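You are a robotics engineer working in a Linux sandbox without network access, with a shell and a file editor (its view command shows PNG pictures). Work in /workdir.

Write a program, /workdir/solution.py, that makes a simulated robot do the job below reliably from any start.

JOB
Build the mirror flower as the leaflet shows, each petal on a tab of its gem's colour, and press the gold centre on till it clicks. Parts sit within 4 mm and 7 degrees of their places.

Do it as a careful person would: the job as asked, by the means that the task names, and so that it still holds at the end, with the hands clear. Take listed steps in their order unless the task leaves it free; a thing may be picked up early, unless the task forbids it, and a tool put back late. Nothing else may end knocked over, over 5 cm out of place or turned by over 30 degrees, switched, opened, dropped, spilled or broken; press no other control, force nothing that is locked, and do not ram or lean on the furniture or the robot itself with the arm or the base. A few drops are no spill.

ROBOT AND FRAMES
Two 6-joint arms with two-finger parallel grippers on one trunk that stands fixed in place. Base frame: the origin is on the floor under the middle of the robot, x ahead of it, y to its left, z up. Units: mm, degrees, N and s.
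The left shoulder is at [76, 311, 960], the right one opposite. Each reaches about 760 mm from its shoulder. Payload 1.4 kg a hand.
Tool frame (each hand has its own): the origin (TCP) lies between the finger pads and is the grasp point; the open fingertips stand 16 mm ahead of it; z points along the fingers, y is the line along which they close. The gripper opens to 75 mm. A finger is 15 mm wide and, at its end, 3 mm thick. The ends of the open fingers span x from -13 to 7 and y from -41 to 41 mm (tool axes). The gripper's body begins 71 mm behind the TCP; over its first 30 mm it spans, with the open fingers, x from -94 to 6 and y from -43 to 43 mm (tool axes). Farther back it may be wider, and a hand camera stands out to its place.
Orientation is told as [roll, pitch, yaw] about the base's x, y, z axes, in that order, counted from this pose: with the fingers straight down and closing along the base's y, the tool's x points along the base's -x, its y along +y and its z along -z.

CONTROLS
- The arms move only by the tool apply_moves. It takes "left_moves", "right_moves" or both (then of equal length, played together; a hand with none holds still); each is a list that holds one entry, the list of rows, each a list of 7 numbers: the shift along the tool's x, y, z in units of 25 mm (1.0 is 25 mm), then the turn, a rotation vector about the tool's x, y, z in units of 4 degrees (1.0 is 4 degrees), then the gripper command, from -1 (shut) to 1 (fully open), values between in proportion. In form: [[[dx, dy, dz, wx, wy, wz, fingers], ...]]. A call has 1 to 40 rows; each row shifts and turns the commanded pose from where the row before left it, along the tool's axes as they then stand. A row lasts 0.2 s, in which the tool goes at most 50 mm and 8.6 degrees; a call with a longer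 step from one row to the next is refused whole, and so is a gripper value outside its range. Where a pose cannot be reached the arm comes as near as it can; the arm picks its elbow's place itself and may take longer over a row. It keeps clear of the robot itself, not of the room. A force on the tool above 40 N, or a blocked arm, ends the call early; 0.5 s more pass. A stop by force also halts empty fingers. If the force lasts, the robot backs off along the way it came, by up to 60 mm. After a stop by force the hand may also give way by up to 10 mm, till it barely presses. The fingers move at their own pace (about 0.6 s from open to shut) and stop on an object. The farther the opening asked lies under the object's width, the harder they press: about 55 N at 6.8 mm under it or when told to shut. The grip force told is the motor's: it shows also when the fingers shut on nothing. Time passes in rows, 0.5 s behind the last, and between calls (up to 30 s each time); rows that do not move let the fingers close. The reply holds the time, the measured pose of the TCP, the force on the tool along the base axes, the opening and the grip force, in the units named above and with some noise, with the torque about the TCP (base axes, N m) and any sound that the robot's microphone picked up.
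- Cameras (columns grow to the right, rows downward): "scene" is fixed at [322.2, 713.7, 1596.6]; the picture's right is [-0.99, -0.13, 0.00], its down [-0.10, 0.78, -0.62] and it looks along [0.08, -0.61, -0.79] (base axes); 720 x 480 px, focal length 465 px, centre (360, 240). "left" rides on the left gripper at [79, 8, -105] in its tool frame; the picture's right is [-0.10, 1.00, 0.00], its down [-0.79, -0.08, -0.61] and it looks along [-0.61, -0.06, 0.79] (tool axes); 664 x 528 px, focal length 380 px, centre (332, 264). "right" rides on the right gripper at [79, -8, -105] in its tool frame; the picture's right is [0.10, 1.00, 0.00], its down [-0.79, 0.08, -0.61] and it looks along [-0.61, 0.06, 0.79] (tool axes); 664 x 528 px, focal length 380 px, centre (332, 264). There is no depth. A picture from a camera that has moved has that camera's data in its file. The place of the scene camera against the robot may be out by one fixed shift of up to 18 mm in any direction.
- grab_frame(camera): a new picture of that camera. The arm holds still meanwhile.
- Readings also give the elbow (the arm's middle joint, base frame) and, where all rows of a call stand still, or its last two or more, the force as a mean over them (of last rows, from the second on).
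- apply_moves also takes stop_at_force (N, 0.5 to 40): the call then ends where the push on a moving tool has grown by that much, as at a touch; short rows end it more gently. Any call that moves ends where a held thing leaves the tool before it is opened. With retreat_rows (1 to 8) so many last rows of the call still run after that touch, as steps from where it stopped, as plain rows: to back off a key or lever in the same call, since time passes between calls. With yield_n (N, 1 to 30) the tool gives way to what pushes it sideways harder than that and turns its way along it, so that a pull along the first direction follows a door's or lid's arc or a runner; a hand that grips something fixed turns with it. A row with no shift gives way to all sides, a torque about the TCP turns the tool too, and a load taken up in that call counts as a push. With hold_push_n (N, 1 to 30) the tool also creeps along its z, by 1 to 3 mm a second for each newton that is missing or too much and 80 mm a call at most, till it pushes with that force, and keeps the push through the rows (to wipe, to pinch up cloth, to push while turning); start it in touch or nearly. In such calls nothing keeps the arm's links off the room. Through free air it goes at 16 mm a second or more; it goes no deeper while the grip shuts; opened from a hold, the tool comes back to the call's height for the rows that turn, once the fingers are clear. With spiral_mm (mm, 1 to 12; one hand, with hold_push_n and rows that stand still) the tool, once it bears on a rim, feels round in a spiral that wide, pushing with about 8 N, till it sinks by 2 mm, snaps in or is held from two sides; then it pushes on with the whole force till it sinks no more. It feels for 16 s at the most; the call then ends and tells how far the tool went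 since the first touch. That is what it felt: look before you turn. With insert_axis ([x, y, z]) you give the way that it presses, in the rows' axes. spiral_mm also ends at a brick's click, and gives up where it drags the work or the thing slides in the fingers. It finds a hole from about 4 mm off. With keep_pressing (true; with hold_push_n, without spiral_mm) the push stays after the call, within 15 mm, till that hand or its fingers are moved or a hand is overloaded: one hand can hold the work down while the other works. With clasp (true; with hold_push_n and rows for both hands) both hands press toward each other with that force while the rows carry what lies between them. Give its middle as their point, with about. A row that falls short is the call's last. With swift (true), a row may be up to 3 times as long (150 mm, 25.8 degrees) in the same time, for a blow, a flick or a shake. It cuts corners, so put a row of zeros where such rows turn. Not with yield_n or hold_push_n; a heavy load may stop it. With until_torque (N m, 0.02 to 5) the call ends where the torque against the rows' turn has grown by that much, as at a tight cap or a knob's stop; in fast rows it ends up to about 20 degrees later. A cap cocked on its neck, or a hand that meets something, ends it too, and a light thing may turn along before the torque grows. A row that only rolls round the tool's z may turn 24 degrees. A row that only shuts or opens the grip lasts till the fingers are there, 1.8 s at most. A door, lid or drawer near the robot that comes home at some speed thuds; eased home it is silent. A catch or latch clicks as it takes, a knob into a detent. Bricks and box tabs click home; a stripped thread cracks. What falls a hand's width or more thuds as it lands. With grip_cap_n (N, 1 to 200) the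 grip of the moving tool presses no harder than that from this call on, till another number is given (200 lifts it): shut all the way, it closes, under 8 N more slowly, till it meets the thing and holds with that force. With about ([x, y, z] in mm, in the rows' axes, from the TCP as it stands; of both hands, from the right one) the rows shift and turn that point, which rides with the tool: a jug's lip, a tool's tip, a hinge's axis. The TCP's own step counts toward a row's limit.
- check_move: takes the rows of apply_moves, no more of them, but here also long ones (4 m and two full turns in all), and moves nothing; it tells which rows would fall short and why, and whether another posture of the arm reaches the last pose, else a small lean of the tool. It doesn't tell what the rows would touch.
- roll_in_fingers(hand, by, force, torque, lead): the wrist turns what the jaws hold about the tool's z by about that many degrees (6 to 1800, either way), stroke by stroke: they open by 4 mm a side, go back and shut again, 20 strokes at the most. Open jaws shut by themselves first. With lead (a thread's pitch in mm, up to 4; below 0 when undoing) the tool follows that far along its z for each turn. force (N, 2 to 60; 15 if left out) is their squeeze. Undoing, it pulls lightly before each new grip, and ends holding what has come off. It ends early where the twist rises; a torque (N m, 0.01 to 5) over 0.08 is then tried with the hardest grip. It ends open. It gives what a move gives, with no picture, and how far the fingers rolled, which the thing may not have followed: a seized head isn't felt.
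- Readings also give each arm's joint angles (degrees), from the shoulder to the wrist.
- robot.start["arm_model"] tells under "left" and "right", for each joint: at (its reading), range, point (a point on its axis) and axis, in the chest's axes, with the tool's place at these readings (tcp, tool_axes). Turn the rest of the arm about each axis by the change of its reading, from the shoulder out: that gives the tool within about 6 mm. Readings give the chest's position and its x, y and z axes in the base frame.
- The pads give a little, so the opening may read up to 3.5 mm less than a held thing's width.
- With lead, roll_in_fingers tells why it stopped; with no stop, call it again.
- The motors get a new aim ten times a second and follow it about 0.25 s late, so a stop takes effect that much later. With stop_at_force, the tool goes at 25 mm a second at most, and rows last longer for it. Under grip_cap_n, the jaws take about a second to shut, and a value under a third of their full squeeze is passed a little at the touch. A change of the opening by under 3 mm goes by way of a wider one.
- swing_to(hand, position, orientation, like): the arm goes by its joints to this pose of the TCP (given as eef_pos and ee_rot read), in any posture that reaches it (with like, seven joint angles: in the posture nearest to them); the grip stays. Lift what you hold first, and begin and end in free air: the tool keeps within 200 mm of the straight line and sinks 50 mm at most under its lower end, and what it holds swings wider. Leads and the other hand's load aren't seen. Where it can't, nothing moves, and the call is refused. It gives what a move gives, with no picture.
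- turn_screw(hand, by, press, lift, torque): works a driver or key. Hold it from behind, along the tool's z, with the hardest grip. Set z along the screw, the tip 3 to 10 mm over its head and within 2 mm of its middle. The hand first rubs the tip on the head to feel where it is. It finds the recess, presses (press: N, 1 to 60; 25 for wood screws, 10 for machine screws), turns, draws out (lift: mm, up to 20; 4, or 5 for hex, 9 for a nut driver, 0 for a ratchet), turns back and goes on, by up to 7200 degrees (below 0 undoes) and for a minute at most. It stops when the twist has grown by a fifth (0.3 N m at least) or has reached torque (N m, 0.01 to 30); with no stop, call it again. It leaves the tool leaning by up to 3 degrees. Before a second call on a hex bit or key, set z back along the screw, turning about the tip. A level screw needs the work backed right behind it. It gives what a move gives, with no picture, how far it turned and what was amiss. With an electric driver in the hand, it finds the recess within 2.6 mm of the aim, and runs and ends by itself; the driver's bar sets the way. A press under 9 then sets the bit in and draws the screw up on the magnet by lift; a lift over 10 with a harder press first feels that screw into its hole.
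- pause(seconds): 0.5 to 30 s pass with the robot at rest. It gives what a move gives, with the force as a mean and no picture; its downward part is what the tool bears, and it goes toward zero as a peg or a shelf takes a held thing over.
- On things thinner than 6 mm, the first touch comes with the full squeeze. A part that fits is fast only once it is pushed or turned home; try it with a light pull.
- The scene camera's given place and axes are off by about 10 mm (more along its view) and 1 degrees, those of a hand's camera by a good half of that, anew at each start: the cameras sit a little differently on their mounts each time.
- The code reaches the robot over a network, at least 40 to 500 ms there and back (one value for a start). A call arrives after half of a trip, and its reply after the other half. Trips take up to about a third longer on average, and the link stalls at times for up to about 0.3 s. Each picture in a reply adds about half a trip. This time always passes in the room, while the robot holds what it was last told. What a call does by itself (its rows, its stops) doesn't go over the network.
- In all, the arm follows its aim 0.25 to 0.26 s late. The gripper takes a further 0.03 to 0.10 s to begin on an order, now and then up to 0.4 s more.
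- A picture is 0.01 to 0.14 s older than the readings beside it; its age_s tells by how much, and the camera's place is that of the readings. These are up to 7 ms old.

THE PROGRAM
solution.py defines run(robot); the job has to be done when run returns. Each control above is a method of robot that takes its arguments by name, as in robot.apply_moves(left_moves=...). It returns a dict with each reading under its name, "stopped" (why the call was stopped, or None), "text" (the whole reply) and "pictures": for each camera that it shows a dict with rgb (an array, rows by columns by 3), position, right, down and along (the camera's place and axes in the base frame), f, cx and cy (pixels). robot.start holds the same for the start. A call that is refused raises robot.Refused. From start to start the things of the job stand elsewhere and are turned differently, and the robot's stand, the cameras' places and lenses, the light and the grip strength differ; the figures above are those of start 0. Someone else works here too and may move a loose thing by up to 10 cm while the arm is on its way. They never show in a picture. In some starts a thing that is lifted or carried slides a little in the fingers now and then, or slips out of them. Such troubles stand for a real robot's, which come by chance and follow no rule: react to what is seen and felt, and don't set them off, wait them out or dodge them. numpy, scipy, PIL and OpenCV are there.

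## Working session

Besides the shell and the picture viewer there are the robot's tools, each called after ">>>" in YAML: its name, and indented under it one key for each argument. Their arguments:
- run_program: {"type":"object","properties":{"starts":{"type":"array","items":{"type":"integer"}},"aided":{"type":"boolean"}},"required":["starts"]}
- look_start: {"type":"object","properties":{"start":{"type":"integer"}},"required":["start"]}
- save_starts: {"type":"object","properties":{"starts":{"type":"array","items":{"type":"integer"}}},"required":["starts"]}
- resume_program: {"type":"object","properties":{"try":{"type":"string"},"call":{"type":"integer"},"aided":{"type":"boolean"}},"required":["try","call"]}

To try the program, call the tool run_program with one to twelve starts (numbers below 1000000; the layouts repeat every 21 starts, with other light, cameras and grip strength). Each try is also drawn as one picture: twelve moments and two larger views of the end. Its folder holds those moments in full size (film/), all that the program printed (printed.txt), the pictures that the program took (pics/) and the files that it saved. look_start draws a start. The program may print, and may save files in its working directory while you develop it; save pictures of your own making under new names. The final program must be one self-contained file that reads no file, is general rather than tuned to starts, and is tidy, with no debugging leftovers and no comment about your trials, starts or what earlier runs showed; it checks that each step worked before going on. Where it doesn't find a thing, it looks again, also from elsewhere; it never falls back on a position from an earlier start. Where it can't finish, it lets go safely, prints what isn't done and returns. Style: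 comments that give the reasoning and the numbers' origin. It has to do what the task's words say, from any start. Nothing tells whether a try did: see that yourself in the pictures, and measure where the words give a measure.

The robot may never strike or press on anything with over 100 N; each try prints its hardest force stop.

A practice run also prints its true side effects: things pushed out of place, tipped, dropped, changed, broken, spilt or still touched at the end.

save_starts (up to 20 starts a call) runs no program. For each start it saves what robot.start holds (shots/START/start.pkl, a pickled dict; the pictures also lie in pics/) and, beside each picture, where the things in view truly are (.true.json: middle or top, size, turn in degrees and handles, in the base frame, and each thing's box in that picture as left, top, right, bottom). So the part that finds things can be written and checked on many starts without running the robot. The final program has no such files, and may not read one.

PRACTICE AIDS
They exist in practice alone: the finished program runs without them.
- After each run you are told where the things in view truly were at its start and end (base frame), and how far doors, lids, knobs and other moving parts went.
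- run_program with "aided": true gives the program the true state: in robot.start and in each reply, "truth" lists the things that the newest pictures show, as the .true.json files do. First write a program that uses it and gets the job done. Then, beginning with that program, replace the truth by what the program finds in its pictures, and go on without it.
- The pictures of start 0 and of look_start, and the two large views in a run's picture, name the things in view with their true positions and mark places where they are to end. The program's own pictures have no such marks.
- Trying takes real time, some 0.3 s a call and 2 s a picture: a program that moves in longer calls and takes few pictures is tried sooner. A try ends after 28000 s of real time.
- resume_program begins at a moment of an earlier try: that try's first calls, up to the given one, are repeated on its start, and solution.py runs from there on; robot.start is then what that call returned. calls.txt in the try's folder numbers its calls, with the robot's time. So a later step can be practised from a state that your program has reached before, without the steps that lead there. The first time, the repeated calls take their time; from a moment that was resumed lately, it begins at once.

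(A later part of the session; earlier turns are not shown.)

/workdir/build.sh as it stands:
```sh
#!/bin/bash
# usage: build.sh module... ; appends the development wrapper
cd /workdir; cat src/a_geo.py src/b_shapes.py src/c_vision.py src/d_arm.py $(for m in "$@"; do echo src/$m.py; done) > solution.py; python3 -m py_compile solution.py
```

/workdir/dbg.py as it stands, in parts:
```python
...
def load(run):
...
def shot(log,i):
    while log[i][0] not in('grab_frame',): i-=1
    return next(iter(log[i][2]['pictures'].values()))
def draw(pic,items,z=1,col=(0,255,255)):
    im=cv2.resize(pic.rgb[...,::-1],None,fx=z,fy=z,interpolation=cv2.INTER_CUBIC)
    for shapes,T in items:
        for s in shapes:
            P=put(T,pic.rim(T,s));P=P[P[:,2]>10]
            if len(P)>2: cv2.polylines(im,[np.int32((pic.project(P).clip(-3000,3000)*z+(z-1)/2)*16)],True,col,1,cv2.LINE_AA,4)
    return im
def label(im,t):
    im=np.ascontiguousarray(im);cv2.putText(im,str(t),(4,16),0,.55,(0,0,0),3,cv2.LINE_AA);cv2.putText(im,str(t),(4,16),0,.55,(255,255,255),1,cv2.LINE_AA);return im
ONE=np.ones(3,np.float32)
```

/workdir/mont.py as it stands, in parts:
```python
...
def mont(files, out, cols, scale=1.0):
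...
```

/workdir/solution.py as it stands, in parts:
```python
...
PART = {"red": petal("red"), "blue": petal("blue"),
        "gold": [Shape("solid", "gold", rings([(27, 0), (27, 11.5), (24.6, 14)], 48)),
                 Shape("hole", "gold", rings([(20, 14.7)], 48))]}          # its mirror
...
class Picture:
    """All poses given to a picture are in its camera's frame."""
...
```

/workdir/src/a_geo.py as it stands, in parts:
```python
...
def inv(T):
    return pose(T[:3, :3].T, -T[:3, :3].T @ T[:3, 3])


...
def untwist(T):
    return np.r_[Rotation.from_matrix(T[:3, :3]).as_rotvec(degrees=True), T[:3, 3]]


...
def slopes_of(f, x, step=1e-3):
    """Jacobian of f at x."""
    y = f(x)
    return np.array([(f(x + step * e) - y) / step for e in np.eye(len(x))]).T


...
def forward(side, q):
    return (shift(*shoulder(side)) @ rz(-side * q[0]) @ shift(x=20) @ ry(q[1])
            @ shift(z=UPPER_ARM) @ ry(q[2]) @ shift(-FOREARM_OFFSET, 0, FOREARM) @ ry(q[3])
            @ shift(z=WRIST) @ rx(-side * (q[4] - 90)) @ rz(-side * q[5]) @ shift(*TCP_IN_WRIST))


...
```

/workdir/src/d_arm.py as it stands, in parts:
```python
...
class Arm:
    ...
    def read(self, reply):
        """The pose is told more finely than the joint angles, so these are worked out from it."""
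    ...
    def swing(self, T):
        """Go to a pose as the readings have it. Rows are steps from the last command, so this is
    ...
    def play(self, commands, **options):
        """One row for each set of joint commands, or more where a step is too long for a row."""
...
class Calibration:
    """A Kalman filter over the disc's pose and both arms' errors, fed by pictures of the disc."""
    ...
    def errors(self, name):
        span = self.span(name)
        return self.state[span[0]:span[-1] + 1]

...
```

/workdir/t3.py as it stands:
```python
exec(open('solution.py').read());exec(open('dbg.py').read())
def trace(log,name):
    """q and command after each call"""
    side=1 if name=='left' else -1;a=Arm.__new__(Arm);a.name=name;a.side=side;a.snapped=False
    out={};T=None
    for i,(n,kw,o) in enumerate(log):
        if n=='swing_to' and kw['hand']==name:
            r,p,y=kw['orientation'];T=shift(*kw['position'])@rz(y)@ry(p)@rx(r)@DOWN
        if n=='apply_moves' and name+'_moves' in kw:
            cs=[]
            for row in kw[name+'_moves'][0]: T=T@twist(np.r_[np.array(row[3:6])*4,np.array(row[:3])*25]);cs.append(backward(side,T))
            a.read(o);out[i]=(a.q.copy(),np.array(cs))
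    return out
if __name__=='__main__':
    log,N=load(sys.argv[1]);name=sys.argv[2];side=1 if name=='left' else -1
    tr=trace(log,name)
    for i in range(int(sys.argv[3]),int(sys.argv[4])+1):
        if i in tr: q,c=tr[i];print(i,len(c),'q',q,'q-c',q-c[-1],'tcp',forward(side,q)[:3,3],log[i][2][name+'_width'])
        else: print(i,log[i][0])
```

```bash
cd /workdir; cat dbg.py replay.py mont.py; python3 t3.py 010_start3 right 238 268
```

```text
"""helpers for looking at logs; exec after the solution's source"""
import pickle,sys,time
from mont import mont
np.set_printoptions(precision=2,suppress=True,linewidth=220)
import glob
class Lazy(dict):
    def __missing__(s,k):
        if k!='rgb': raise KeyError(k)
        return np.ascontiguousarray(cv2.imread(s['file'])[...,::-1])
def load(run):
    d=sorted(glob.glob(f'/workdir/runs/{run}*'))[-1]
    log,N=pickle.load(open(d+'/log.pkl','rb'))
    files={c:sorted(glob.glob(f'{d}/pics/*_{c}.png'),key=lambda f:int(f.split('/')[-1].split('_')[0])) for c in('left','right','scene')}
    want={c:sum(c in (o.get('pictures') or {}) for _,_,o in log) for c in files}
    for c in files: files[c]=[None]*(want[c]-len(files[c]))+files[c][-want[c]:] if want[c] else []
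    for _,_,o in log:
        for c in list(o.get('pictures') or {}): o['pictures'][c]=Lazy(o['pictures'][c],file=files[c].pop(0))
    return log,N
def shot(log,i):
    while log[i][0] not in('grab_frame',): i-=1
    return next(iter(log[i][2]['pictures'].values()))
def draw(pic,items,z=1,col=(0,255,255)):
    im=cv2.resize(pic.rgb[...,::-1],None,fx=z,fy=z,interpolation=cv2.INTER_CUBIC)
    for shapes,T in items:
        for s in shapes:
            P=put(T,pic.rim(T,s));P=P[P[:,2]>10]
            if len(P)>2: cv2.polylines(im,[np.int32((pic.project(P).clip(-3000,3000)*z+(z-1)/2)*16)],True,col,1,cv2.LINE_AA,4)
    return im
def label(im,t):
    im=np.ascontiguousarray(im);cv2.putText(im,str(t),(4,16),0,.55,(0,0,0),3,cv2.LINE_AA);cv2.putText(im,str(t),(4,16),0,.55,(255,255,255),1,cv2.LINE_AA);return im
ONE=np.ones(3,np.float32)
"""re-run observe on logged pictures: replay.py run"""
exec(open('solution.py').read());exec(open('dbg.py').read())
def note(tag,**k):
    if tag in TAGS: print('   ',tag,*[f'share {share(Fit(*v)):.2f}/{Fit(*v).seen.sum():.0f}' if a=='fit' else f'{a} {round(float(v),2) if isinstance(v,(float,np.floating)) else v}' for a,v in k.items()])
def picture_at(log,i,mount,gains=None):
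    s=shot(log,i);j=i
    while log[j][0]!='grab_frame': j-=1
    name=log[j][1]['camera']
    while name+'_width' not in log[j][2]: j-=1
    w=log[j][2][name+'_width'];g=white_balance(s['rgb'])
    p=Picture(s,gains if gains is not None else ONE if g is None else g);p.hide(inv(mount),[finger(1,w),finger(-1,w),PALM]);return p,name
import sys, cv2, numpy as np
def mont(files, out, cols, scale=1.0):
    ims=[cv2.imread(f) if isinstance(f,str) else f for f in files]
    ims=[cv2.resize(i,None,fx=scale,fy=scale,interpolation=cv2.INTER_AREA if scale<1 else cv2.INTER_CUBIC) for i in ims]
    h=max(i.shape[0] for i in ims); w=max(i.shape[1] for i in ims)
    rows=(len(ims)+cols-1)//cols
    M=np.zeros((rows*h,cols*w,3),np.uint8)
    for k,i in enumerate(ims):
        M[(k//cols)*h:(k//cols)*h+i.shape[0],(k%cols)*w:(k%cols)*w+i.shape[1]]=i
    cv2.imwrite(out,M)
if __name__=='__main__':
    mont(sys.argv[4:],sys.argv[1],int(sys.argv[2]),float(sys.argv[3]))
238 30 q [ 48.43  66.42  37.69  52.    84.83 -13.48] q-c [-0.6   1.51  0.29  0.74 -0.85 -0.75] tcp [436.3 131.5 826.8] 19.0
239 grab_frame
240 7 q [ 48.48  66.15  41.07  48.82  84.71 -13.25] q-c [-0.61  1.19  0.54  0.72  0.01 -0.7 ] tcp [435.1 131.6 814.4] 19.0
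241 4 q [ 48.47  65.39  42.11  47.22  83.7  -13.29] q-c [-0.62  0.79  1.59 -0.54  0.37 -0.74] tcp [435.5 136.4 817.8] 19.0
242 4 q [ 48.64  65.44  41.96  47.3   83.81 -13.05] q-c [-0.45  0.83  1.43 -0.88  0.48 -0.51] tcp [434.5 137.5 818.1] 19.0
243 4 q [ 48.63  65.28  42.04  47.37  84.24 -13.42] q-c [-0.46  0.68  1.52 -0.93 -0.63  0.18] tcp [435.6 136.3 819. ] 19.0
244 4 q [ 48.65  65.33  41.83  47.68  84.49 -13.42] q-c [-0.44  0.73  1.31 -0.59 -0.46  0.18] tcp [435.7 135.6 819.3] 19.0
245 grab_frame
246 4 q [ 48.68  65.05  41.24  48.56  84.48 -13.03] q-c [-0.41  0.45  0.72  0.06 -0.47 -0.31] tcp [434.9 135.7 824.3] 19.0
247 4 q [ 48.65  65.75  40.26  48.43  84.42 -13.73] q-c [-0.44 -0.55 -0.27 -0.06 -0.53  0.2 ] tcp [437.5 137.7 823.1] 19.0
248 4 q [ 48.68  66.32  41.4   48.7   84.41 -13.46] q-c [-0.41  0.02 -0.14  0.2  -0.54 -0.47] tcp [432.1 132.4 811.1] 19.0
249 4 q [ 48.65  65.52  42.95  47.32  84.43 -13.7 ] q-c [-0.44  1.    1.42 -0.42 -0.52  0.23] tcp [433.1 132.7 811.8] 19.0
250 grab_frame
251 7 q [ 48.72  66.07  40.31  49.17  84.58 -13.25] q-c [-0.35 -1.68  0.96 -1.01 -0.8  -0.66] tcp [434.3 135.  818.9] 19.0
252 4 q [ 48.71  66.42  39.08  49.93  84.59 -13.78] q-c [-0.36 -0.45 -0.27 -0.24 -0.78  0.47] tcp [435.6 135.7 821.4] 19.0
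253 4 q [ 48.79  66.67  40.23  50.04  84.77 -13.7 ] q-c [-0.29 -0.74  0.89 -0.14 -0.61  0.55] tcp [431.4 131.3 812.6] 19.0
254 4 q [ 48.94  66.43  40.45  49.21  84.87 -13.84] q-c [-0.14  1.32  1.1   0.68 -0.51  0.51] tcp [432.6 134.4 814.6] 19.0
255 4 q [ 48.89  66.25  39.24  48.97  85.59 -13.89] q-c [-0.19  1.14 -0.14  0.44 -0.45  0.46] tcp [439.  137.7 823.2] 19.0
256 grab_frame
257 6 q [ 48.43  66.16  39.81  48.87  84.06 -13.26] q-c [ 0.45  1.05 -1.23  1.02  0.79 -0.72] tcp [437.5 136.4 821.1] 19.0
258 4 q [ 48.35  66.09  41.28  49.01  84.56 -13.13] q-c [ 0.37 -0.98  0.24 -0.75 -0.4  -0.6 ] tcp [434.6 129.9 813.6] 19.0
259 4 q [ 48.31  66.    42.52  47.42  84.21 -13.39] q-c [ 0.33  1.3   1.48 -0.23  0.45  0.21] tcp [435.1 131.2 809.4] 19.0
260 4 q [ 48.28  64.4   41.85  46.84  84.01 -13.54] q-c [ 0.3   0.46  0.81 -0.81  0.63  0.51] tcp [441.2 138.2 829.3] 19.0
261 4 q [ 48.29  65.34  40.42  48.19  83.91 -12.83] q-c [ 0.31 -0.7  -0.62 -0.16  0.54 -0.19] tcp [439.4 137.5 826.5] 19.0
262 grab_frame
263 7 q [ 48.59  65.74  42.04  48.55  84.77 -13.08] q-c [-0.1  -1.74  0.16 -1.11 -0.82  0.93] tcp [432.8 130.7 813.3] 19.0
264 4 q [ 48.56  65.75  42.31  48.35  84.44 -13.39] q-c [-0.14 -1.73  0.42  1.11  0.37  0.2 ] tcp [432.3 130.7 812. ] 19.0
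265 4 q [ 48.58  65.68  41.03  48.22  84.12 -13.4 ] q-c [-0.11  1.41 -0.85  1.25  0.42  0.19] tcp [435.6 136.2 819.8] 19.0
266 4 q [ 48.54  65.76  41.96  47.7   84.71 -12.67] q-c [-0.15 -0.73  0.08  0.72 -0.34 -0.35] tcp [435.3 133.5 814.4] 19.0
267 21 q [ 48.5   65.96  44.57  45.24  84.51 -12.66] q-c [ 0.03 -2.36 -0.14 -0.01 -0.16  0.04] tcp [433.7 131.9 800.9] 19.0
268 3 q [ 48.55  65.74  44.66  45.25  84.61 -12.6 ] q-c [ 0.08 -2.58 -0.05 -0.01 -0.06  0.09] tcp [433.6 132.2 802.5] 35.2
```

```bash
cd /workdir; cat > t5.py <<'EOF'
exec(open('t3.py').read().split("if __name__")[0])
rows=[]
for run in sys.argv[1:]:
    log,N=load(run)
    for name in('left','right'):
        tr=trace(log,name);keys=sorted(tr)
        for a,b in zip(keys,keys[1:]):
            q0,c0=tr[a];q1,c1=tr[b]
            if len(c1)==4 and abs(c1[0]-c1[1]).max()<1e-3 and abs(c1[:,2]-c0[-1,2]).max()<.02 and abs(c1[0]-c0[-1]).max()>.1:
                rows.append((q0[2],run[:3]+name[0],b,(c1[0]-c0[-1])[1:4],(c1[-1]-c1[0])[1:4],(q0-c0[-1])[1:4],(q1-q0)[1:4]))
rows.sort(key=lambda r:r[0])
for r in rows:
    if abs(r[3][0])>.1 or abs(r[3][2])>.1: print('%.0f'%r[0],r[1],r[2],'pulse',r[3],'back',r[4],'lag',r[5],'moved',r[6])
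EOF
python3 t5.py 010_start3 | head -90
```

```text
39 010r 253 pulse [ 1.34 -0.    0.  ] back [-0.8 -0.   0. ] lag [-0.45 -0.27 -0.24] moved [0.25 1.15 0.11]
40 010r 258 pulse [ 2.87 -0.    2.82] back [-0.92  0.   -0.9 ] lag [ 1.05 -1.23  1.02] moved [-0.07  1.47  0.14]
40 010r 254 pulse [-2.84  0.   -1.86] back [0.53 0.   0.21] lag [-0.74  0.89 -0.14] moved [-0.24  0.21 -0.83]
41 010r 266 pulse [ 3.63 -0.    0.  ] back [-1.41 -0.    0.  ] lag [ 1.41 -0.85  1.25] moved [ 0.09  0.93 -0.52]
41 010r 241 pulse [-1.26  0.   -1.29] back [ 0.91 -0.    0.95] lag [1.19 0.54 0.72] moved [-0.75  1.05 -1.6 ]
41 010r 247 pulse [ 2.64 -0.    0.  ] back [-0.94  0.   -0.  ] lag [0.45 0.72 0.06] moved [ 0.7  -0.98 -0.13]
41 010r 259 pulse [-3.07  0.   -2.42] back [ 0.7 -0.   0.3] lag [-0.98  0.24 -0.75] moved [-0.09  1.24 -1.59]
41 010r 249 pulse [-2.43  0.   -0.92] back [0.64 0.   0.15] lag [ 0.02 -0.14  0.2 ] moved [-0.8   1.56 -1.38]
42 010r 246 pulse [-0.    0.    1.59] back [ 0.   -0.   -1.36] lag [ 0.73  1.31 -0.59] moved [-0.28 -0.59  0.88]
42 010r 261 pulse [3.47 0.   1.85] back [-1.36  0.   -1.15] lag [ 0.46  0.81 -0.81] moved [ 0.94 -1.43  1.35]
42 010r 243 pulse [-0.    0.    1.24] back [ 0.   -0.   -1.13] lag [ 0.83  1.43 -0.88] moved [-0.15  0.08  0.07]
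42 010r 264 pulse [-0.    0.   -2.62] back [0.   0.   0.19] lag [-1.74  0.16 -1.11] moved [ 0.01  0.27 -0.2 ]
42 010r 244 pulse [ 0.   -0.    1.34] back [ 0.   -0.   -1.37] lag [ 0.68  1.52 -0.93] moved [ 0.05 -0.21  0.31]
42 010r 242 pulse [ 0.   -0.    1.33] back [ 0.   0.  -0.9] lag [ 0.79  1.59 -0.54] moved [ 0.05 -0.15  0.08]
42 010r 265 pulse [-3.57  0.   -0.91] back [0.36 0.   0.65] lag [-1.73  0.42  1.11] moved [-0.07 -1.27 -0.13]
43 010r 260 pulse [-1.72 -0.    0.  ] back [ 0.95  0.   -0.  ] lag [ 1.3   1.48 -0.23] moved [-1.6  -0.67 -0.58]
45 010r 217 pulse [-3.2   0.    0.42] back [0.86 0.   0.65] lag [-0.8  -1.43  2.53] moved [-0.89  1.52 -0.93]
45 010r 207 pulse [-0.84 -0.    0.  ] back [ 0.62 -0.    0.  ] lag [1.22 0.21 0.6 ] moved [-0.15  0.53 -0.08]
45 010r 208 pulse [-0.99  0.   -1.43] back [ 0.72 -0.    0.92] lag [1.28 0.74 0.52] moved [-0.4   0.55 -0.89]
46 010r 219 pulse [-0.73 -0.    0.  ] back [ 0.84  0.   -0.  ] lag [ 1.55 -0.25  1.04] moved [-0.21  0.37 -0.32]
46 010r 209 pulse [-0.95  0.   -0.  ] back [ 0.68 -0.    0.  ] lag [1.15 1.29 0.15] moved [-0.03 -0.4   0.21]
46 010r 218 pulse [-1.4  -0.   -1.72] back [0.54 0.   0.61] lag [0.65 0.1  0.54] moved [ 0.05 -0.34 -0.6 ]
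46 010r 220 pulse [-1.04 -0.    0.  ] back [ 0.87 -0.    0.  ] lag [1.23 0.13 0.72] moved [-0.29  0.43 -0.05]
46 010r 223 pulse [-1.03 -0.    0.  ] back [ 1.03 -0.    0.  ] lag [1.45 0.51 0.65] moved [-0.12  0.23 -0.11]
47 010r 222 pulse [-1.14  0.   -1.22] back [0.82 0.   0.89] lag [1.12 0.55 0.67] moved [ 0.01 -0.04 -0.35]
47 010r 224 pulse [-1.24  0.   -0.  ] back [ 1.13  0.   -0.  ] lag [1.33 0.74 0.54] moved [-0.2   0.37 -0.31]
47 010r 225 pulse [-1.35 -0.    0.  ] back [ 1.17 -0.    0.  ] lag [1.24 1.11 0.23] moved [-0.6   0.19 -0.19]
53 010l 85 pulse [-0.    0.    3.21] back [ 0.    0.   -0.92] lag [-0.99 -1.49  1.44] moved [0.03 0.57 0.42]
53 010l 87 pulse [-1.82  0.   -0.  ] back [ 1.84 -0.    0.  ] lag [ 1.57 -1.22  0.64] moved [-0.26  0.54 -0.33]
54 010l 88 pulse [-2.19  0.   -0.  ] back [ 1.91 -0.    0.  ] lag [ 1.29 -0.68  0.31] moved [-0.3  -0.26  0.16]
58 010l 107 pulse [ 2.87 -0.    2.4 ] back [-1.12 -0.   -0.94] lag [ 0.8 -0.5  0.1] moved [0.48 0.11 0.78]
60 010r 286 pulse [ 0.94 -0.   -0.16] back [-1.63  0.    1.08] lag [-1.73 -1.15  1.8 ] moved [ 0.37  1.21 -0.95]
61 010r 287 pulse [-3.04  0.   -1.66] back [0.67 0.   0.59] lag [-0.67  0.07 -0.06] moved [-0.18  0.07 -0.4 ]
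61 010r 288 pulse [-1.2  0.   0. ] back [ 1.01 -0.   -0.  ] lag [1.52 0.14 0.6 ] moved [-0.43  0.09  0.04]
61 010r 289 pulse [-0.   -0.   -0.84] back [0.   0.   0.62] lag [1.28 0.23 0.64] moved [-0.05  0.09 -0.02]
63 010r 308 pulse [ 0.   -0.   -0.34] back [0. 0. 1.] lag [-1.5  -0.87  1.5 ] moved [-0.08  0.36 -0.37]
72 010l 48 pulse [ 0.38 -0.    0.  ] back [-1.33  0.    0.  ] lag [-1.74 -0.65  0.95] moved [-0.02  1.1  -0.56]
73 010l 49 pulse [-3.78  0.    0.  ] back [ 1.36  0.   -0.  ] lag [-0.81  0.44  0.39] moved [-0.4  -0.19  0.14]
74 010r 172 pulse [-0.59 -0.   -0.  ] back [ 0.47 -0.    0.  ] lag [ 1.33 -0.64  1.23] moved [-0.05  0.06 -0.07]
74 010r 171 pulse [-3.01  0.   -0.  ] back [ 0.26  0.   -0.  ] lag [-1.21 -0.58  1.07] moved [-0.2  -0.06  0.17]
75 010l 77 pulse [ 0.   -0.    2.75] back [-0.    0.   -0.91] lag [-1.57 -0.8   0.81] moved [-0.01  0.27  0.49]
78 010r 181 pulse [-0.    0.   -0.38] back [ 0.   -0.    1.04] lag [-1.48 -0.83  1.78] moved [-0.01  0.46 -0.58]
78 010r 182 pulse [-0.    0.   -1.58] back [-0.    0.    0.99] lag [-1.49 -0.37  0.54] moved [ 0.08 -0.08 -0.64]
79 010l 67 pulse [-3.17  0.    0.  ] back [ 1.47 -0.    0.  ] lag [-0.14 -1.42  1.27] moved [-0.26  0.67 -0.54]
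79 010l 66 pulse [ 0.94  0.   -0.  ] back [-1.48  0.   -0.  ] lag [-1.49 -1.41  1.56] moved [ 0.81 -0.02 -0.29]
79 010l 68 pulse [-2.1 -0.   0. ] back [ 1.64 -0.   -0.  ] lag [ 1.31 -0.75  0.73] moved [-0.8   0.13 -0.04]
105 010r 300 pulse [ 0.   -0.   -0.15] back [0.   0.   0.83] lag [-1.28  0.77  1.78] moved [ 0.14 -0.18 -0.22]
107 010l 125 pulse [-4.21  0.    3.22] back [ 1.79 -0.   -0.96] lag [-0.99 -1.22  1.06] moved [-0.77  0.06  1.02]
107 010l 126 pulse [ 2.69 -0.   -1.71] back [-1.1   0.    0.61] lag [ 0.66 -1.15 -0.18] moved [ 0.61  0.2  -0.53]
136 010r 159 pulse [ 3.05  0.   -0.  ] back [-1.43 -0.    0.  ] lag [-0.18 -0.69  0.79] moved [ 1.84  0.23 -0.26]
136 010r 158 pulse [-4.19 -0.   -0.47] back [1.37 0.   0.92] lag [-1.11 -0.56  1.63] moved [-1.88 -0.13 -0.39]
136 010r 160 pulse [-2.23  0.    0.  ] back [ 0.48 -0.    0.  ] lag [ 0.05 -0.46  0.53] moved [-0.95 -0.11  0.26]
```

```bash
cd /workdir; cat > src/x3.py <<'EOF'


def run(robot):
    cal = Calibration()
    arm = Arm(robot, "right", cal.errors("right"))
    for elbow in (28, 41, 60):
        base = np.array([20, 72 - elbow / 2, elbow, 62 - elbow / 2, 90, 0.])
        arm.swing(forward(-1, base))
        for s3, s2, rows in itertools.product((1, -1), (1, -1), (1, 8)):
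            a = base + [0, -1.2 * s2, -2 * s3, 0, 0, 0]
            b = base + [0, -1.2 * s2, 1 * s3, 0, 0, 0]
            c = base + [0, 1.2 * s2, 1 * s3, 0, 0, 0]
            arm.play(list(np.linspace(arm.command, a, 4)[1:]) + list(np.linspace(a, b, 7)[1:]) + [b] * 2)
            q = arm.q.copy()
            arm.play(list(np.linspace(b, c, rows + 1)[1:]) + [c] * 2)
            print(elbow, "s3", s3, "s2", s2, "rows", rows, "lag", (q - b)[1:4], "moved", (arm.q - q)[1:4], arm.reply["time_s"])
EOF
./build.sh x3 dev
```

```text
(no output)
```

>>> run_program:
  starts: [3]
  aided: true

```text
start 3: the program ran to its end; ended at 38 s after 17 calls; force stops 1, the hardest at 40 N; side effects: none; picture: runs/011_start3/film.png
truly, at the start (base frame, mm): large flower petal middle [388.0, 497.0, 755.0], turned -153.0 degrees; large flower petal middle [380.0, 333.0, 758.0], turned -90.0 degrees; large flower petal middle [369.0, 244.0, 758.0], turned 90.0 degrees; large flower petal middle [566.0, 464.0, 758.0], turned -114.0 degrees; large flower petal middle [549.0, 277.0, 758.0], turned -100.0 degrees; small flower petal middle [313.0, -204.0, 758.0], turned -10.0 degrees; small flower petal middle [432.0, -224.0, 758.0], turned -105.0 degrees; small flower petal middle [581.0, -385.0, 756.0], turned -31.0 degrees; small flower petal middle [523.0, -259.0, 758.0], turned -4.0 degrees; small flower petal middle [621.0, -252.0, 758.0], turned -94.0 degrees; gold flower centre middle [462.0, -358.0, 755.0], turned -78.0 degrees; marble disc middle [467.0, 50.0, 765.0], turned -90.0 degrees; green project board middle [455.0, 50.0, 748.0], turned -90.0 degrees
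truly, at the end (base frame, mm): large flower petal middle [388.0, 497.0, 755.0], turned -153.0 degrees; large flower petal middle [380.0, 333.0, 758.0], turned -90.0 degrees; large flower petal middle [369.0, 244.0, 758.0], turned 90.0 degrees; large flower petal middle [566.0, 464.0, 758.0], turned -114.0 degrees; large flower petal middle [549.0, 277.0, 758.0], turned -100.0 degrees; small flower petal middle [313.0, -204.0, 758.0], turned -10.0 degrees; small flower petal middle [432.0, -224.0, 758.0], turned -105.0 degrees; small flower petal middle [581.0, -385.0, 756.0], turned -31.0 degrees; small flower petal middle [523.0, -259.0, 758.0], turned -4.0 degrees; small flower petal middle [621.0, -252.0, 758.0], turned -94.0 degrees; gold flower centre middle [462.0, -358.0, 755.0], turned -78.0 degrees; flower leaflet middle [781.0, 22.0, 873.0], turned -93.0 degrees; marble disc middle [467.0, 50.0, 765.0], turned -90.0 degrees; green project board middle [455.0, 50.0, 748.0], turned -90.0 degrees
28 s3 1 s2 1 rows 1 lag [ 0.28  0.51 -0.79] moved [0.36 1.73 0.11] 5.7
28 s3 1 s2 1 rows 8 lag [-0.33 -1.31 -0.06] moved [ 1.72  0.99 -0.71] 11.2
28 s3 1 s2 -1 rows 1 lag [ 0.84 -0.85  0.91] moved [-0.6   0.62 -0.02] 15.2
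28 s3 1 s2 -1 rows 8 lag [ 0.55 -0.79  0.84] moved [-1.54 -0.58 -0.18] 20.7
28 s3 -1 s2 1 rows 1 lag [0.97 1.92 0.31] moved [-0.62 -0.36 -1.51] 24.7
28 s3 -1 s2 1 rows 8 lag [ 0.33  0.49 -0.53] moved [ 0.56  0.73 -0.6 ] 30.2
28 s3 -1 s2 -1 rows 1 lag [ 0.5  -0.46  1.26] moved [-0.85 -0.76  0.61] 34.2
Traceback (most recent call last):
  File "solution.py", line 746, in run
    try: _main(_R)
         ~~~~~^^^^
  File "solution.py", line 720, in run
    arm.play(list(np.linspace(b, c, rows + 1)[1:]) + [c] * 2)
    ~~~~~~~~^^^^^^^^^^^^^^^^^^^^^^^^^^^^^^^^^^^^^^^^^^^^^^^^^
  File "solution.py", line 521, in play
    raise Trouble(f"the {self.name} arm stopped: {why}")
<run_path>.Trouble: the right arm stopped: stopped in row 3 (right hand): the force on the tool passed its limit at 40 N (the readings are from after the stop); the commanded pose is now the measured one
calls 18 real 36 cpu 2
```

```bash
cd /workdir; python3 - <<'EOF'
exec(open('solution.py').read().split("def run(")[0]);exec(open('dbg.py').read())
log,N=load('011_start3')
for n,kw,o in log[1:]: print(n,o['right_eef_pos'],o['right_ft_force'],o['right_joint angles'])
EOF
```

```text
swing_to [640.5, -78.0, 987.2] [-14.6, -4.4, -4.1] [21.0, 56.1, 0.0, 29.5, 48.3, 89.9, -1.5]
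apply_moves [646.6, -82.6, 979.9] [-7.0, -2.8, -2.9] [20.4, 57.0, 0.0, 29.6, 47.2, 90.0, -0.6]
apply_moves [642.7, -84.3, 964.3] [-12.8, -4.6, -3.9] [20.4, 57.5, 0.0, 31.1, 47.4, 90.0, -0.6]
apply_moves [647.6, -82.7, 996.7] [-14.1, -3.9, -5.0] [20.3, 56.4, 0.0, 27.9, 47.8, 89.9, -0.5]
apply_moves [648.7, -82.3, 973.6] [-16.3, -5.5, -3.6] [20.3, 58.2, 0.0, 28.5, 47.3, 89.9, -0.5]
apply_moves [644.4, -84.0, 953.6] [-5.9, -1.8, -3.0] [20.3, 59.9, 0.0, 28.4, 48.8, 89.9, -0.5]
apply_moves [643.2, -84.7, 955.9] [-2.1, 0.1, -4.3] [20.3, 59.5, 0.0, 28.7, 49.0, 89.8, -0.5]
apply_moves [644.7, -84.4, 956.4] [-0.3, 0.7, -0.6] [20.3, 59.8, 0.0, 28.1, 48.8, 89.9, -0.5]
apply_moves [646.4, -83.9, 976.9] [-7.8, -3.1, -4.7] [20.2, 58.4, 0.0, 27.2, 48.9, 89.9, -0.5]
apply_moves [644.9, -84.7, 973.8] [15.5, 4.8, 3.3] [20.2, 57.9, 0.0, 28.7, 48.4, 89.9, -0.5]
apply_moves [650.4, -82.9, 986.6] [-15.6, -5.3, -4.7] [20.2, 57.0, 0.0, 28.9, 46.6, 89.9, -0.5]
apply_moves [650.3, -83.2, 992.2] [2.7, 1.9, -0.7] [20.2, 57.3, 0.0, 27.1, 47.7, 89.9, -0.5]
apply_moves [651.0, -82.7, 982.8] [-12.7, -5.9, -4.4] [20.2, 57.7, 0.0, 28.1, 47.0, 89.9, -0.5]
apply_moves [647.2, -84.4, 966.9] [4.7, 1.1, 1.5] [20.2, 59.8, 0.0, 26.3, 49.4, 89.9, -0.5]
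apply_moves [646.7, -85.1, 979.4] [13.9, 5.4, 2.6] [20.1, 58.7, 0.0, 26.0, 49.8, 89.9, -0.5]
apply_moves [645.2, -85.3, 959.1] [1.2, 0.5, -1.1] [20.2, 60.5, 0.0, 26.2, 50.1, 89.9, -0.4]
apply_moves [640.4, -86.4, 949.6] [8.0, 2.2, 1.6] [20.2, 60.8, 0.0, 26.9, 51.0, 89.9, -0.5]
```

View /workdir/runs/011_start3/film.png

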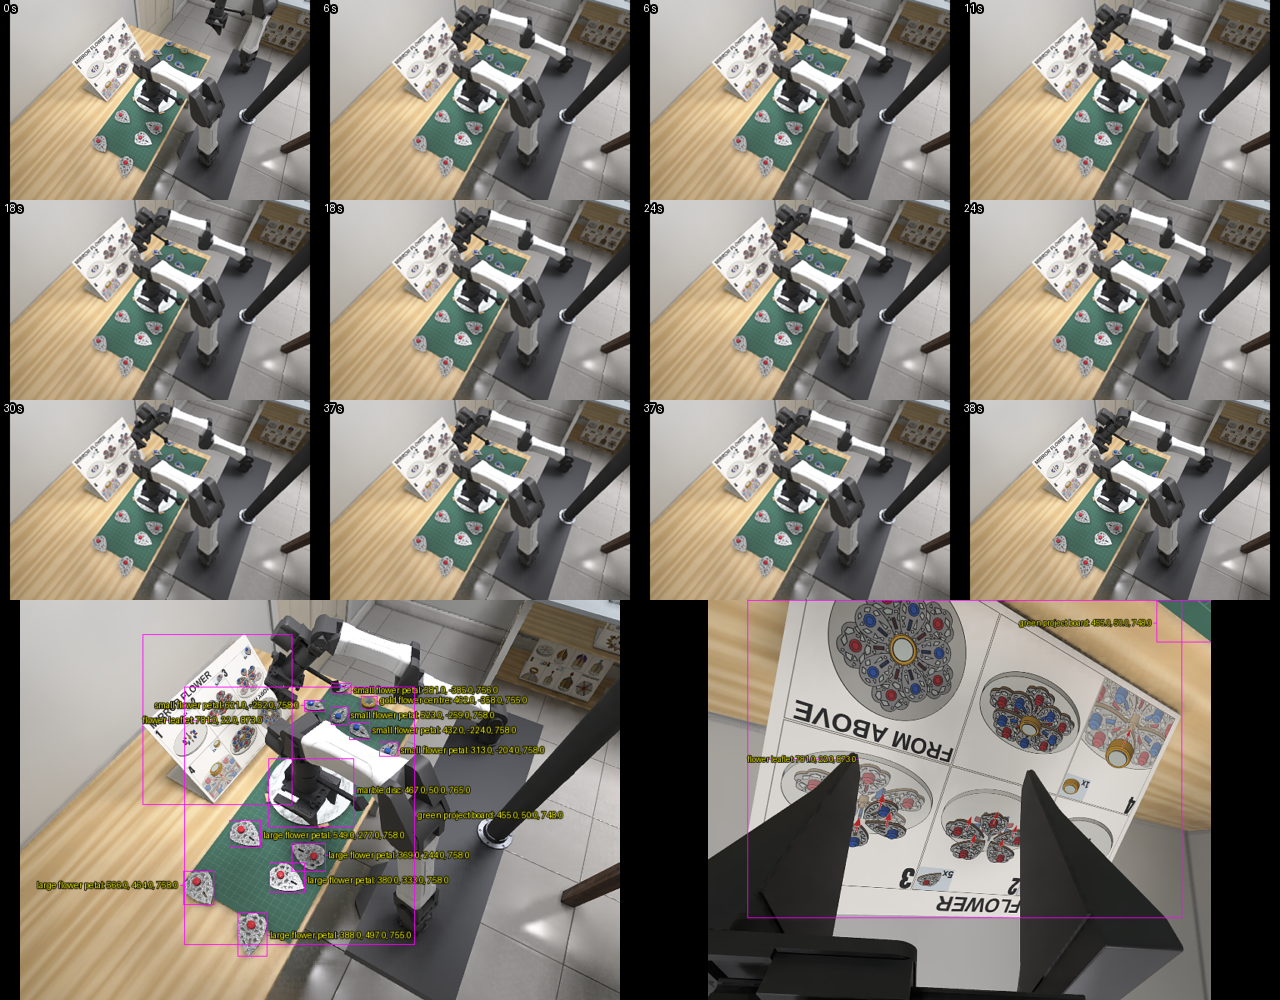

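```bash
cd /workdir; cat > t6.py <<'EOF'
exec(open('t3.py').read().split("if __name__")[0])
def torques(side,q,o,name):
    T=forward(side,q)
    J=slopes_of(lambda a:np.r_[(forward(side,a)[:3,3]-T[:3,3])/1000,np.radians(untwist(forward(side,a)@inv(T))[:3])],q)/np.radians(1)
    return J.T@np.r_[o[name+'_ft_force'],o[name+'_wrist_torque']]
if __name__=='__main__':
  log,N=load(sys.argv[1]);name=sys.argv[2];side=1 if name=='left' else -1
  tr=trace(log,name)
  I=sorted(tr);L=np.array([tr[i][0]-tr[i][1][-1] for i in I]);E=np.array([tr[i][0][2] for i in I]);Tq=np.array([torques(side,tr[i][0],log[i][2],name) for i in I])
  ok=E>65 if (E>65).sum()>10 else E>0
  K=[]
  for j in range(6):
    A=np.c_[L[ok,j],np.ones(ok.sum())];k=np.linalg.lstsq(A,Tq[ok,j],rcond=None)[0];K.append(k)
    print(j+1,'K N m/rad',np.degrees(k[0]).round(1),'offset',k[1].round(2),'resid deg',np.std((Tq[ok,j]-A@k)/k[0]).round(2))
  K=np.array(K)
  for i,l,e,t in zip(I,L,E,Tq):
    if int(sys.argv[3])<=i<=int(sys.argv[4]): print(i,'%.0f'%e,'lag',l,'tau',t,'aim-c',l-(t-K[:,1])/K[:,0])
EOF
python3 t6.py 010_start3 right 228 268
```

```text
1 K N m/rad 28.8 offset -0.03 resid deg 0.57
2 K N m/rad 31.3 offset -0.14 resid deg 2.05
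3 K N m/rad 82.8 offset 0.17 resid deg 0.57
4 K N m/rad -5.2 offset 0.14 resid deg 11.27
5 K N m/rad 8.0 offset 0.09 resid deg 1.43
6 K N m/rad 9.0 offset -0.0 resid deg 0.76
228 49 lag [ 0.05 -2.31 -0.54  0.22  0.01  0.02] tau [-0.18  0.37  0.1  -0.07  0.05 -0.01] aim-c [ 0.35 -3.25 -0.49 -2.14  0.28  0.03]
229 42 lag [-0.01  1.55  1.79 -1.57  0.07 -0.07] tau [ 0.16  2.55  1.69  0.53 -0.06 -0.02] aim-c [-0.39 -3.38  0.74  2.69  1.14  0.01]
231 61 lag [ 0.31 -1.46 -1.17  1.8   0.85  0.65] tau [ 0.35 -1.47 -0.8  -0.01 -0.16  0.17] aim-c [-0.45  0.97 -0.5   0.15  2.66 -0.44]
233 63 lag [ 0.03 -1.81 -0.34  1.21 -0.34  0.65] tau [ 0.79 -1.25 -0.23  0.46 -0.44  0.23] aim-c [-1.59  0.2  -0.06  4.73  3.46 -0.87]
234 64 lag [-0.41 -1.76 -0.64  1.26 -0.89  0.16] tau [-0.24 -1.73 -1.06 -0.19 -0.1   0.07] aim-c [-0.    1.14  0.2  -2.4   0.45 -0.35]
235 64 lag [-0.43 -1.83 -0.43  1.02 -0.92  0.16] tau [-0.64 -1.99 -0.62  0.39 -0.05  0.15] aim-c [ 0.8   1.55  0.12  3.7   0.08 -0.86]
236 61 lag [-0.39  1.91  2.3  -2.02 -0.78  0.24] tau [-0.44  2.59  1.57  0.25  0.2  -0.1 ] aim-c [ 0.43 -3.09  1.34 -0.83 -1.57  0.82]
238 38 lag [-0.6   1.51  0.29  0.74 -0.85 -0.75] tau [-0.46 -1.54 -3.26 -3.39  0.08 -0.24] aim-c [  0.26   4.07   2.66 -38.29  -0.78   0.72]
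240 41 lag [-0.61  1.19  0.54  0.72  0.01 -0.7 ] tau [-0.83 -2.89 -4.74 -4.28  0.26 -0.29] aim-c [  0.98   6.21   3.94 -48.12  -1.24   1.13]
241 42 lag [-0.62  0.79  1.59 -0.54  0.37 -0.74] tau [-0.37  1.48  1.08  0.48  0.17 -0.06] aim-c [ 0.06 -2.19  0.96  3.17 -0.23 -0.42]
242 42 lag [-0.45  0.83  1.43 -0.88  0.48 -0.51] tau [-0.35 -0.21 -1.2  -1.43  0.16 -0.17] aim-c [  0.18   0.96   2.38 -18.23  -0.08   0.55]
243 42 lag [-0.46  0.68  1.52 -0.93 -0.63  0.18] tau [ 0.06  2.63  2.81  1.96 -0.04  0.14] aim-c [-0.63 -4.41 -0.31 19.16  0.29 -0.72]
244 42 lag [-0.44  0.73  1.31 -0.59 -0.46  0.18] tau [-0.63  0.21 -0.85 -1.21  0.15 -0.06] aim-c [  0.75   0.08   2.01 -15.58  -0.88   0.54]
246 41 lag [-0.41  0.45  0.72  0.06 -0.47 -0.31] tau [ 0.56  2.53  3.09  2.39 -0.2   0.14] aim-c [-1.59 -4.45 -1.3  24.95  1.59 -1.26]
247 40 lag [-0.44 -0.55 -0.27 -0.06 -0.53  0.2 ] tau [ 0.25  2.8   4.16  3.62 -0.11  0.21] aim-c [-0.99 -5.94 -3.02 38.39  0.87 -1.14]
248 41 lag [-0.41  0.02 -0.14  0.2  -0.54 -0.47] tau [-0.55 -1.17 -1.57 -1.27  0.14 -0.17] aim-c [  0.64   1.89   1.06 -15.41  -0.9    0.61]
249 43 lag [-0.44  1.    1.42 -0.42 -0.52  0.23] tau [-0.07 -2.53 -4.79 -4.48  0.08 -0.14] aim-c [ -0.37   5.37   4.85 -51.53  -0.46   1.07]
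251 40 lag [-0.35 -1.68  0.96 -1.01 -0.8  -0.66] tau [-0.38  3.19  4.82  4.26  0.07  0.07] aim-c [ 0.34 -7.79 -2.25 44.46 -0.64 -1.15]
252 39 lag [-0.36 -0.45 -0.27 -0.24 -0.78  0.47] tau [-0.07  0.44  0.38  0.22 -0.03  0.01] aim-c [-0.28 -1.52 -0.41  0.61  0.08  0.39]
253 40 lag [-0.29 -0.74  0.89 -0.14 -0.61  0.55] tau [-0.63 -0.95 -0.99 -0.67  0.09 -0.01] aim-c [ 0.9   0.75  1.69 -9.17 -0.6   0.59]
254 40 lag [-0.14  1.32  1.1   0.68 -0.51  0.51] tau [-0.3  -1.08 -2.49 -2.53  0.   -0.09] aim-c [  0.41   3.03   2.94 -28.86   0.1    1.06]
255 39 lag [-0.19  1.14 -0.14  0.44 -0.45  0.46] tau [-0.18 -2.22 -3.48 -3.17  0.06 -0.09] aim-c [  0.11   4.94   2.39 -36.19  -0.23   1.02]
257 40 lag [ 0.45  1.05 -1.23  1.02  0.79 -0.72] tau [ 0.58 -1.48 -2.34 -2.12 -0.04 -0.12] aim-c [ -0.76   3.49   0.51 -24.01   1.71   0.03]
258 41 lag [ 0.37 -0.98  0.24 -0.75 -0.4  -0.6 ] tau [ 0.89  1.82  2.99  2.7  -0.29  0.17] aim-c [-1.46 -4.58 -1.71 27.52  2.29 -1.68]
259 43 lag [ 0.33  1.3   1.48 -0.23  0.45  0.21] tau [ 0.12 -2.29 -4.56 -4.36  0.04 -0.16] aim-c [  0.03   5.22   4.75 -49.93   0.77   1.21]
260 42 lag [ 0.3   0.46  0.81 -0.81  0.63  0.51] tau [ 0.96  2.52  2.77  1.97 -0.21  0.23] aim-c [-1.68 -4.42 -0.98 19.41  2.81 -0.96]
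261 40 lag [ 0.31 -0.7  -0.62 -0.16  0.54 -0.19] tau [ 0.47  0.04  0.34  0.4  -0.09 -0.04] aim-c [-0.7  -1.03 -0.74  2.64  1.81  0.03]
263 42 lag [-0.1  -1.74  0.16 -1.11 -0.82  0.93] tau [-0.13 -0.51  0.28  0.65 -0.07  0.09] aim-c [ 0.09 -1.07  0.08  4.47  0.35  0.31]
264 42 lag [-0.14 -1.73  0.42  1.11  0.37  0.2 ] tau [ 0.24 -2.86 -2.09 -0.84 -0.02  0.03] aim-c [-0.68  3.23  1.99 -9.78  1.12 -0.03]
265 41 lag [-0.11  1.41 -0.85  1.25  0.42  0.19] tau [ 0.01 -2.53 -3.55 -2.98  0.06 -0.11] aim-c [ -0.2    5.77   1.73 -33.29   0.6    0.85]
266 42 lag [-0.15 -0.73  0.08  0.72 -0.34 -0.35] tau [ 0.04  2.01  2.94  2.55 -0.01  0.09] aim-c [-0.29 -4.66 -1.84 27.37  0.35 -0.95]
267 45 lag [ 0.03 -2.36 -0.14 -0.01 -0.16  0.04] tau [-0.25 -2.87 -1.59 -0.23  0.07 -0.02] aim-c [ 0.48  2.62  1.08 -4.15 -0.01  0.13]
268 45 lag [ 0.08 -2.58 -0.05 -0.01 -0.06  0.09] tau [ 0.57 -0.23 -0.29 -0.21 -0.15  0.03] aim-c [-1.11 -2.43  0.26 -3.88  1.63 -0.11]
```

```bash
cd /workdir; cat > t7.py <<'EOF'
exec(open('t6.py').read().split("if __name__=='__main__':\n  log")[0])
for run in sys.argv[1:]:
  log,N=load(run)
  for name in('left','right'):
    side=1 if name=='left' else -1
    tr=trace(log,name)
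    I=sorted(tr);E=np.array([tr[i][0][2] for i in I]);Tq=np.array([torques(side,tr[i][0],log[i][2],name) for i in I])
    print(run,name,*['%d:%.1f(%d)'%(a,np.sqrt(np.mean(Tq[m,3]**2)),m.sum()) for a,b in zip([20,30,35,40,43,46,50,55,60,70,90],[30,35,40,43,46,50,55,60,70,90,180]) if (m:=(E>=a)&(E<b)).any()])
EOF
python3 t7.py 010_start3 009_start5 009_start4 008_start2
```

```text
010_start3 left 46:1.5(1) 50:2.0(14) 55:0.9(11) 60:1.8(5) 70:0.9(21) 90:0.9(30)
010_start3 right 35:2.9(10) 40:2.7(22) 43:2.4(11) 46:1.8(13) 50:2.1(4) 55:1.7(5) 60:1.0(25) 70:0.9(18) 90:1.1(28)
009_start5 left 20:1.7(1) 30:1.9(1) 35:2.7(9) 40:2.0(2) 43:0.9(2) 46:1.8(24) 50:1.6(11) 55:1.8(24) 60:1.9(88) 70:1.1(230) 90:1.0(21)
009_start5 right 20:1.7(12) 30:1.2(1) 35:2.2(8) 40:1.9(25) 43:1.8(12) 50:2.2(5) 55:1.9(3) 60:1.9(17) 70:1.0(64) 90:1.0(22)
009_start4 left 35:4.0(4) 40:1.0(1) 43:1.9(6) 46:1.7(7) 50:1.6(43) 55:1.4(20) 60:1.5(32) 70:1.7(15) 90:1.2(9)
009_start4 right 20:2.4(3) 30:1.1(2) 40:3.6(4) 43:3.2(5) 46:1.2(1) 50:1.3(4) 55:2.9(1) 60:1.4(24) 70:2.4(5) 90:1.7(8)Traceback (most recent call last):
  File "/workdir/t7.py", line 3, in <module>
    log,N=load(run)
          ~~~~^^^^^
  File "<string>", line 12, in load
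FileNotFoundError: [Errno 2] No such file or directory: '/workdir/runs/008_start2/log.pkl'
```

```bash
cd /workdir; cat > src/x3.py <<'EOF'


def run(robot):
    cal = Calibration()
    arm = Arm(robot, "right", cal.errors("right"))
    for elbow in (33, 42):
        base = np.array([10, 72 - elbow / 2, elbow, 70 - elbow / 2, 90, 0.])
        arm.swing(forward(-1, base))
        def go(tag, commands):
            q = arm.q.copy()
            try: arm.play(commands)
            except Trouble as t: print(t); arm.swing(forward(-1, base))
            print(elbow, tag, "lag", (arm.q - arm.command)[1:4], "moved", (arm.q - q)[1:4], arm.reply["right_ft_force"], arm.reply["time_s"])
        for _ in range(4): go("still", [base] * 4)
        for _ in range(3):
            q = arm.q.copy(); arm.read(robot.pause(seconds=1)); print("pause", (arm.q - q)[1:4], arm.reply["right_ft_force"])
        for j, size in ((0, .3), (5, .5), (1, 1.)):
            for rows in (1, 6):
                for s in (1, -1, 1, -1):
                    go(f"j{j+1} {s} rows {rows}", list(np.linspace(arm.command, base + np.eye(6)[j] * size * s, rows + 1)[1:]) + [base + np.eye(6)[j] * size * s] * 2)
EOF
./build.sh x3 dev
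```

```text
(no output)
```

>>> run_program:
  starts: [3]
  aided: true

```text
start 3: the program ran to its end; ended at 106 s after 64 calls; force stops 0; side effects: none; picture: runs/012_start3/film.png
truly, at the start (base frame, mm): large flower petal middle [388.0, 497.0, 755.0], turned -153.0 degrees; large flower petal middle [380.0, 333.0, 758.0], turned -90.0 degrees; large flower petal middle [369.0, 244.0, 758.0], turned 90.0 degrees; large flower petal middle [566.0, 464.0, 758.0], turned -114.0 degrees; large flower petal middle [549.0, 277.0, 758.0], turned -100.0 degrees; small flower petal middle [313.0, -204.0, 758.0], turned -10.0 degrees; small flower petal middle [432.0, -224.0, 758.0], turned -105.0 degrees; small flower petal middle [581.0, -385.0, 756.0], turned -31.0 degrees; small flower petal middle [523.0, -259.0, 758.0], turned -4.0 degrees; small flower petal middle [621.0, -252.0, 758.0], turned -94.0 degrees; gold flower centre middle [462.0, -358.0, 755.0], turned -78.0 degrees; marble disc middle [467.0, 50.0, 765.0], turned -90.0 degrees; green project board middle [455.0, 50.0, 748.0], turned -90.0 degrees
truly, at the end (base frame, mm): large flower petal middle [388.0, 497.0, 755.0], turned -153.0 degrees; large flower petal middle [380.0, 333.0, 758.0], turned -90.0 degrees; large flower petal middle [369.0, 244.0, 758.0], turned 90.0 degrees; large flower petal middle [566.0, 464.0, 758.0], turned -114.0 degrees; large flower petal middle [549.0, 277.0, 758.0], turned -100.0 degrees; small flower petal middle [313.0, -204.0, 758.0], turned -10.0 degrees; small flower petal middle [432.0, -224.0, 758.0], turned -105.0 degrees; small flower petal middle [581.0, -385.0, 756.0], turned -31.0 degrees; small flower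 petal middle [523.0, -259.0, 758.0], turned -4.0 degrees; small flower petal middle [621.0, -252.0, 758.0], turned -94.0 degrees; gold flower centre middle [462.0, -358.0, 755.0], turned -78.0 degrees; flower leaflet middle [781.0, 22.0, 873.0], turned -93.0 degrees; marble disc middle [467.0, 50.0, 765.0], turned -90.0 degrees; green project board middle [455.0, 50.0, 748.0], turned -90.0 degrees
-1.44  0.36 -1.62] [9.7, 0.3, 1.6] 55.6
42 still lag [ 1.75 -0.78  1.24] moved [-0.   -0.02  0.02] [8.9, 0.6, 1.9] 57.0
42 still lag [ 1.75 -0.82  1.27] moved [ 0.01 -0.04  0.03] [8.8, 2.1, 2.1] 58.4
42 still lag [ 1.76 -0.86  1.3 ] moved [ 0.01 -0.04  0.03] [9.4, 1.2, 2.1] 59.9
pause [ 0.02 -0.08  0.06] [8.6, 1.3, 1.6]
pause [ 0.13 -0.32  0.2 ] [8.1, 1.8, 1.4]
pause [ 0.01 -0.04  0.03] [9.1, 1.1, 1.2]
42 j1 1 rows 1 lag [ 1.79 -0.6   1.21] moved [-0.12  0.7  -0.37] [14.3, 2.3, 2.6] 65.8
42 j1 -1 rows 1 lag [ 1.8 -0.3  1. ] moved [ 0.02  0.3  -0.21] [11.6, 2.5, 1.3] 67.1
42 j1 1 rows 1 lag [ 1.8  -0.35  1.04] moved [-0.   -0.04  0.04] [9.3, 1.8, 1.3] 68.3
42 j1 -1 rows 1 lag [ 1.96 -0.59  1.13] moved [ 0.16 -0.25  0.09] [17.3, 3.7, 4.2] 69.5
42 j1 1 rows 6 lag [1.91 0.24 0.75] moved [-0.06  0.83 -0.38] [17.4, 3.2, 3.0] 71.7
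42 j1 -1 rows 6 lag [1.46 0.32 0.23] moved [-0.45  0.07 -0.53] [-4.5, -1.0, -3.3] 73.9
42 j1 1 rows 6 lag [ 1.82 -0.11  0.69] moved [ 0.36 -0.42  0.46] [16.7, 2.7, 3.0] 76.1
42 j1 -1 rows 6 lag [1.67 0.5  0.53] moved [-0.15  0.61 -0.16] [17.4, 3.3, 3.9] 78.4
42 j6 1 rows 1 lag [1.39 0.97 0.24] moved [-0.28  0.47 -0.29] [-6.0, -0.7, -4.7] 79.6
42 j6 -1 rows 1 lag [1.54 0.55 0.41] moved [ 0.15 -0.42  0.17] [12.5, 2.1, 1.6] 80.8
42 j6 1 rows 1 lag [1.53 0.55 0.42] moved [-0.01  0.    0.01] [11.0, 1.8, 1.4] 82.0
42 j6 -1 rows 1 lag [1.45 0.26 0.29] moved [-0.08 -0.29 -0.13] [8.6, 1.7, 0.8] 83.2
42 j6 1 rows 6 lag [1.32 0.5  0.18] moved [-0.13  0.24 -0.11] [-1.2, 0.6, -2.7] 85.4
42 j6 -1 rows 6 lag [ 1.51 -0.01  0.4 ] moved [ 0.19 -0.51  0.22] [13.8, 2.7, 3.4] 87.6
42 j6 1 rows 6 lag [1.27 0.45 0.18] moved [-0.24  0.46 -0.22] [0.5, 0.1, -2.5] 89.8
42 j6 -1 rows 6 lag [ 1.14 -0.33  0.09] moved [-0.13 -0.78 -0.09] [-3.7, 0.3, -3.2] 92.1
42 j2 1 rows 1 lag [ 0.35 -0.5   0.15] moved [ 0.21 -0.17  0.06] [2.3, 1.4, 0.0] 93.3
42 j2 -1 rows 1 lag [ 2.11 -1.62  0.31] moved [-0.24 -1.12  0.16] [9.7, 2.4, 2.2] 94.5
42 j2 1 rows 1 lag [ 0.37 -1.54  0.37] moved [0.26 0.08 0.06] [8.4, 1.5, 3.5] 95.7
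42 j2 -1 rows 1 lag [ 2.03 -1.12  0.19] moved [-0.34  0.42 -0.18] [3.0, 0.8, -1.8] 96.9
42 j2 1 rows 6 lag [ 0.28 -0.63  0.25] moved [0.25 0.49 0.05] [5.5, 1.7, 1.5] 99.1
42 j2 -1 rows 6 lag [ 1.97 -0.02  0.26] moved [-0.31  0.6   0.01] [3.5, 0.4, -2.8] 101.3
42 j2 1 rows 6 lag [-0.03  1.16 -0.04] moved [ 0.01  1.19 -0.29] [-10.8, -2.5, -4.9] 103.5
42 j2 -1 rows 6 lag [ 1.91 -0.23  0.12] moved [-0.06 -1.4   0.16] [-0.9, 0.2, -2.6] 105.8
calls 65 real 96 cpu 2
```

```bash
cd /workdir; ./build.sh e_bench f_plan g_job dev; python3 - <<'EOF'
exec(open('solution.py').read());exec(open('dbg.py').read())
log,N=load('010_start3')
ims=[]
for i in (19,144,146,152,154,272):
    s=shot(log,i);p=Picture(s,ONE)
    items=[(PART[k['kind']],k['fit'][0]) for t,j,k in N if t=='blob' and j==i]
    ims.append(label(draw(p,items),i))
mont(ims,'v.png',3,.8)
EOF
```

```text
(no output)
```

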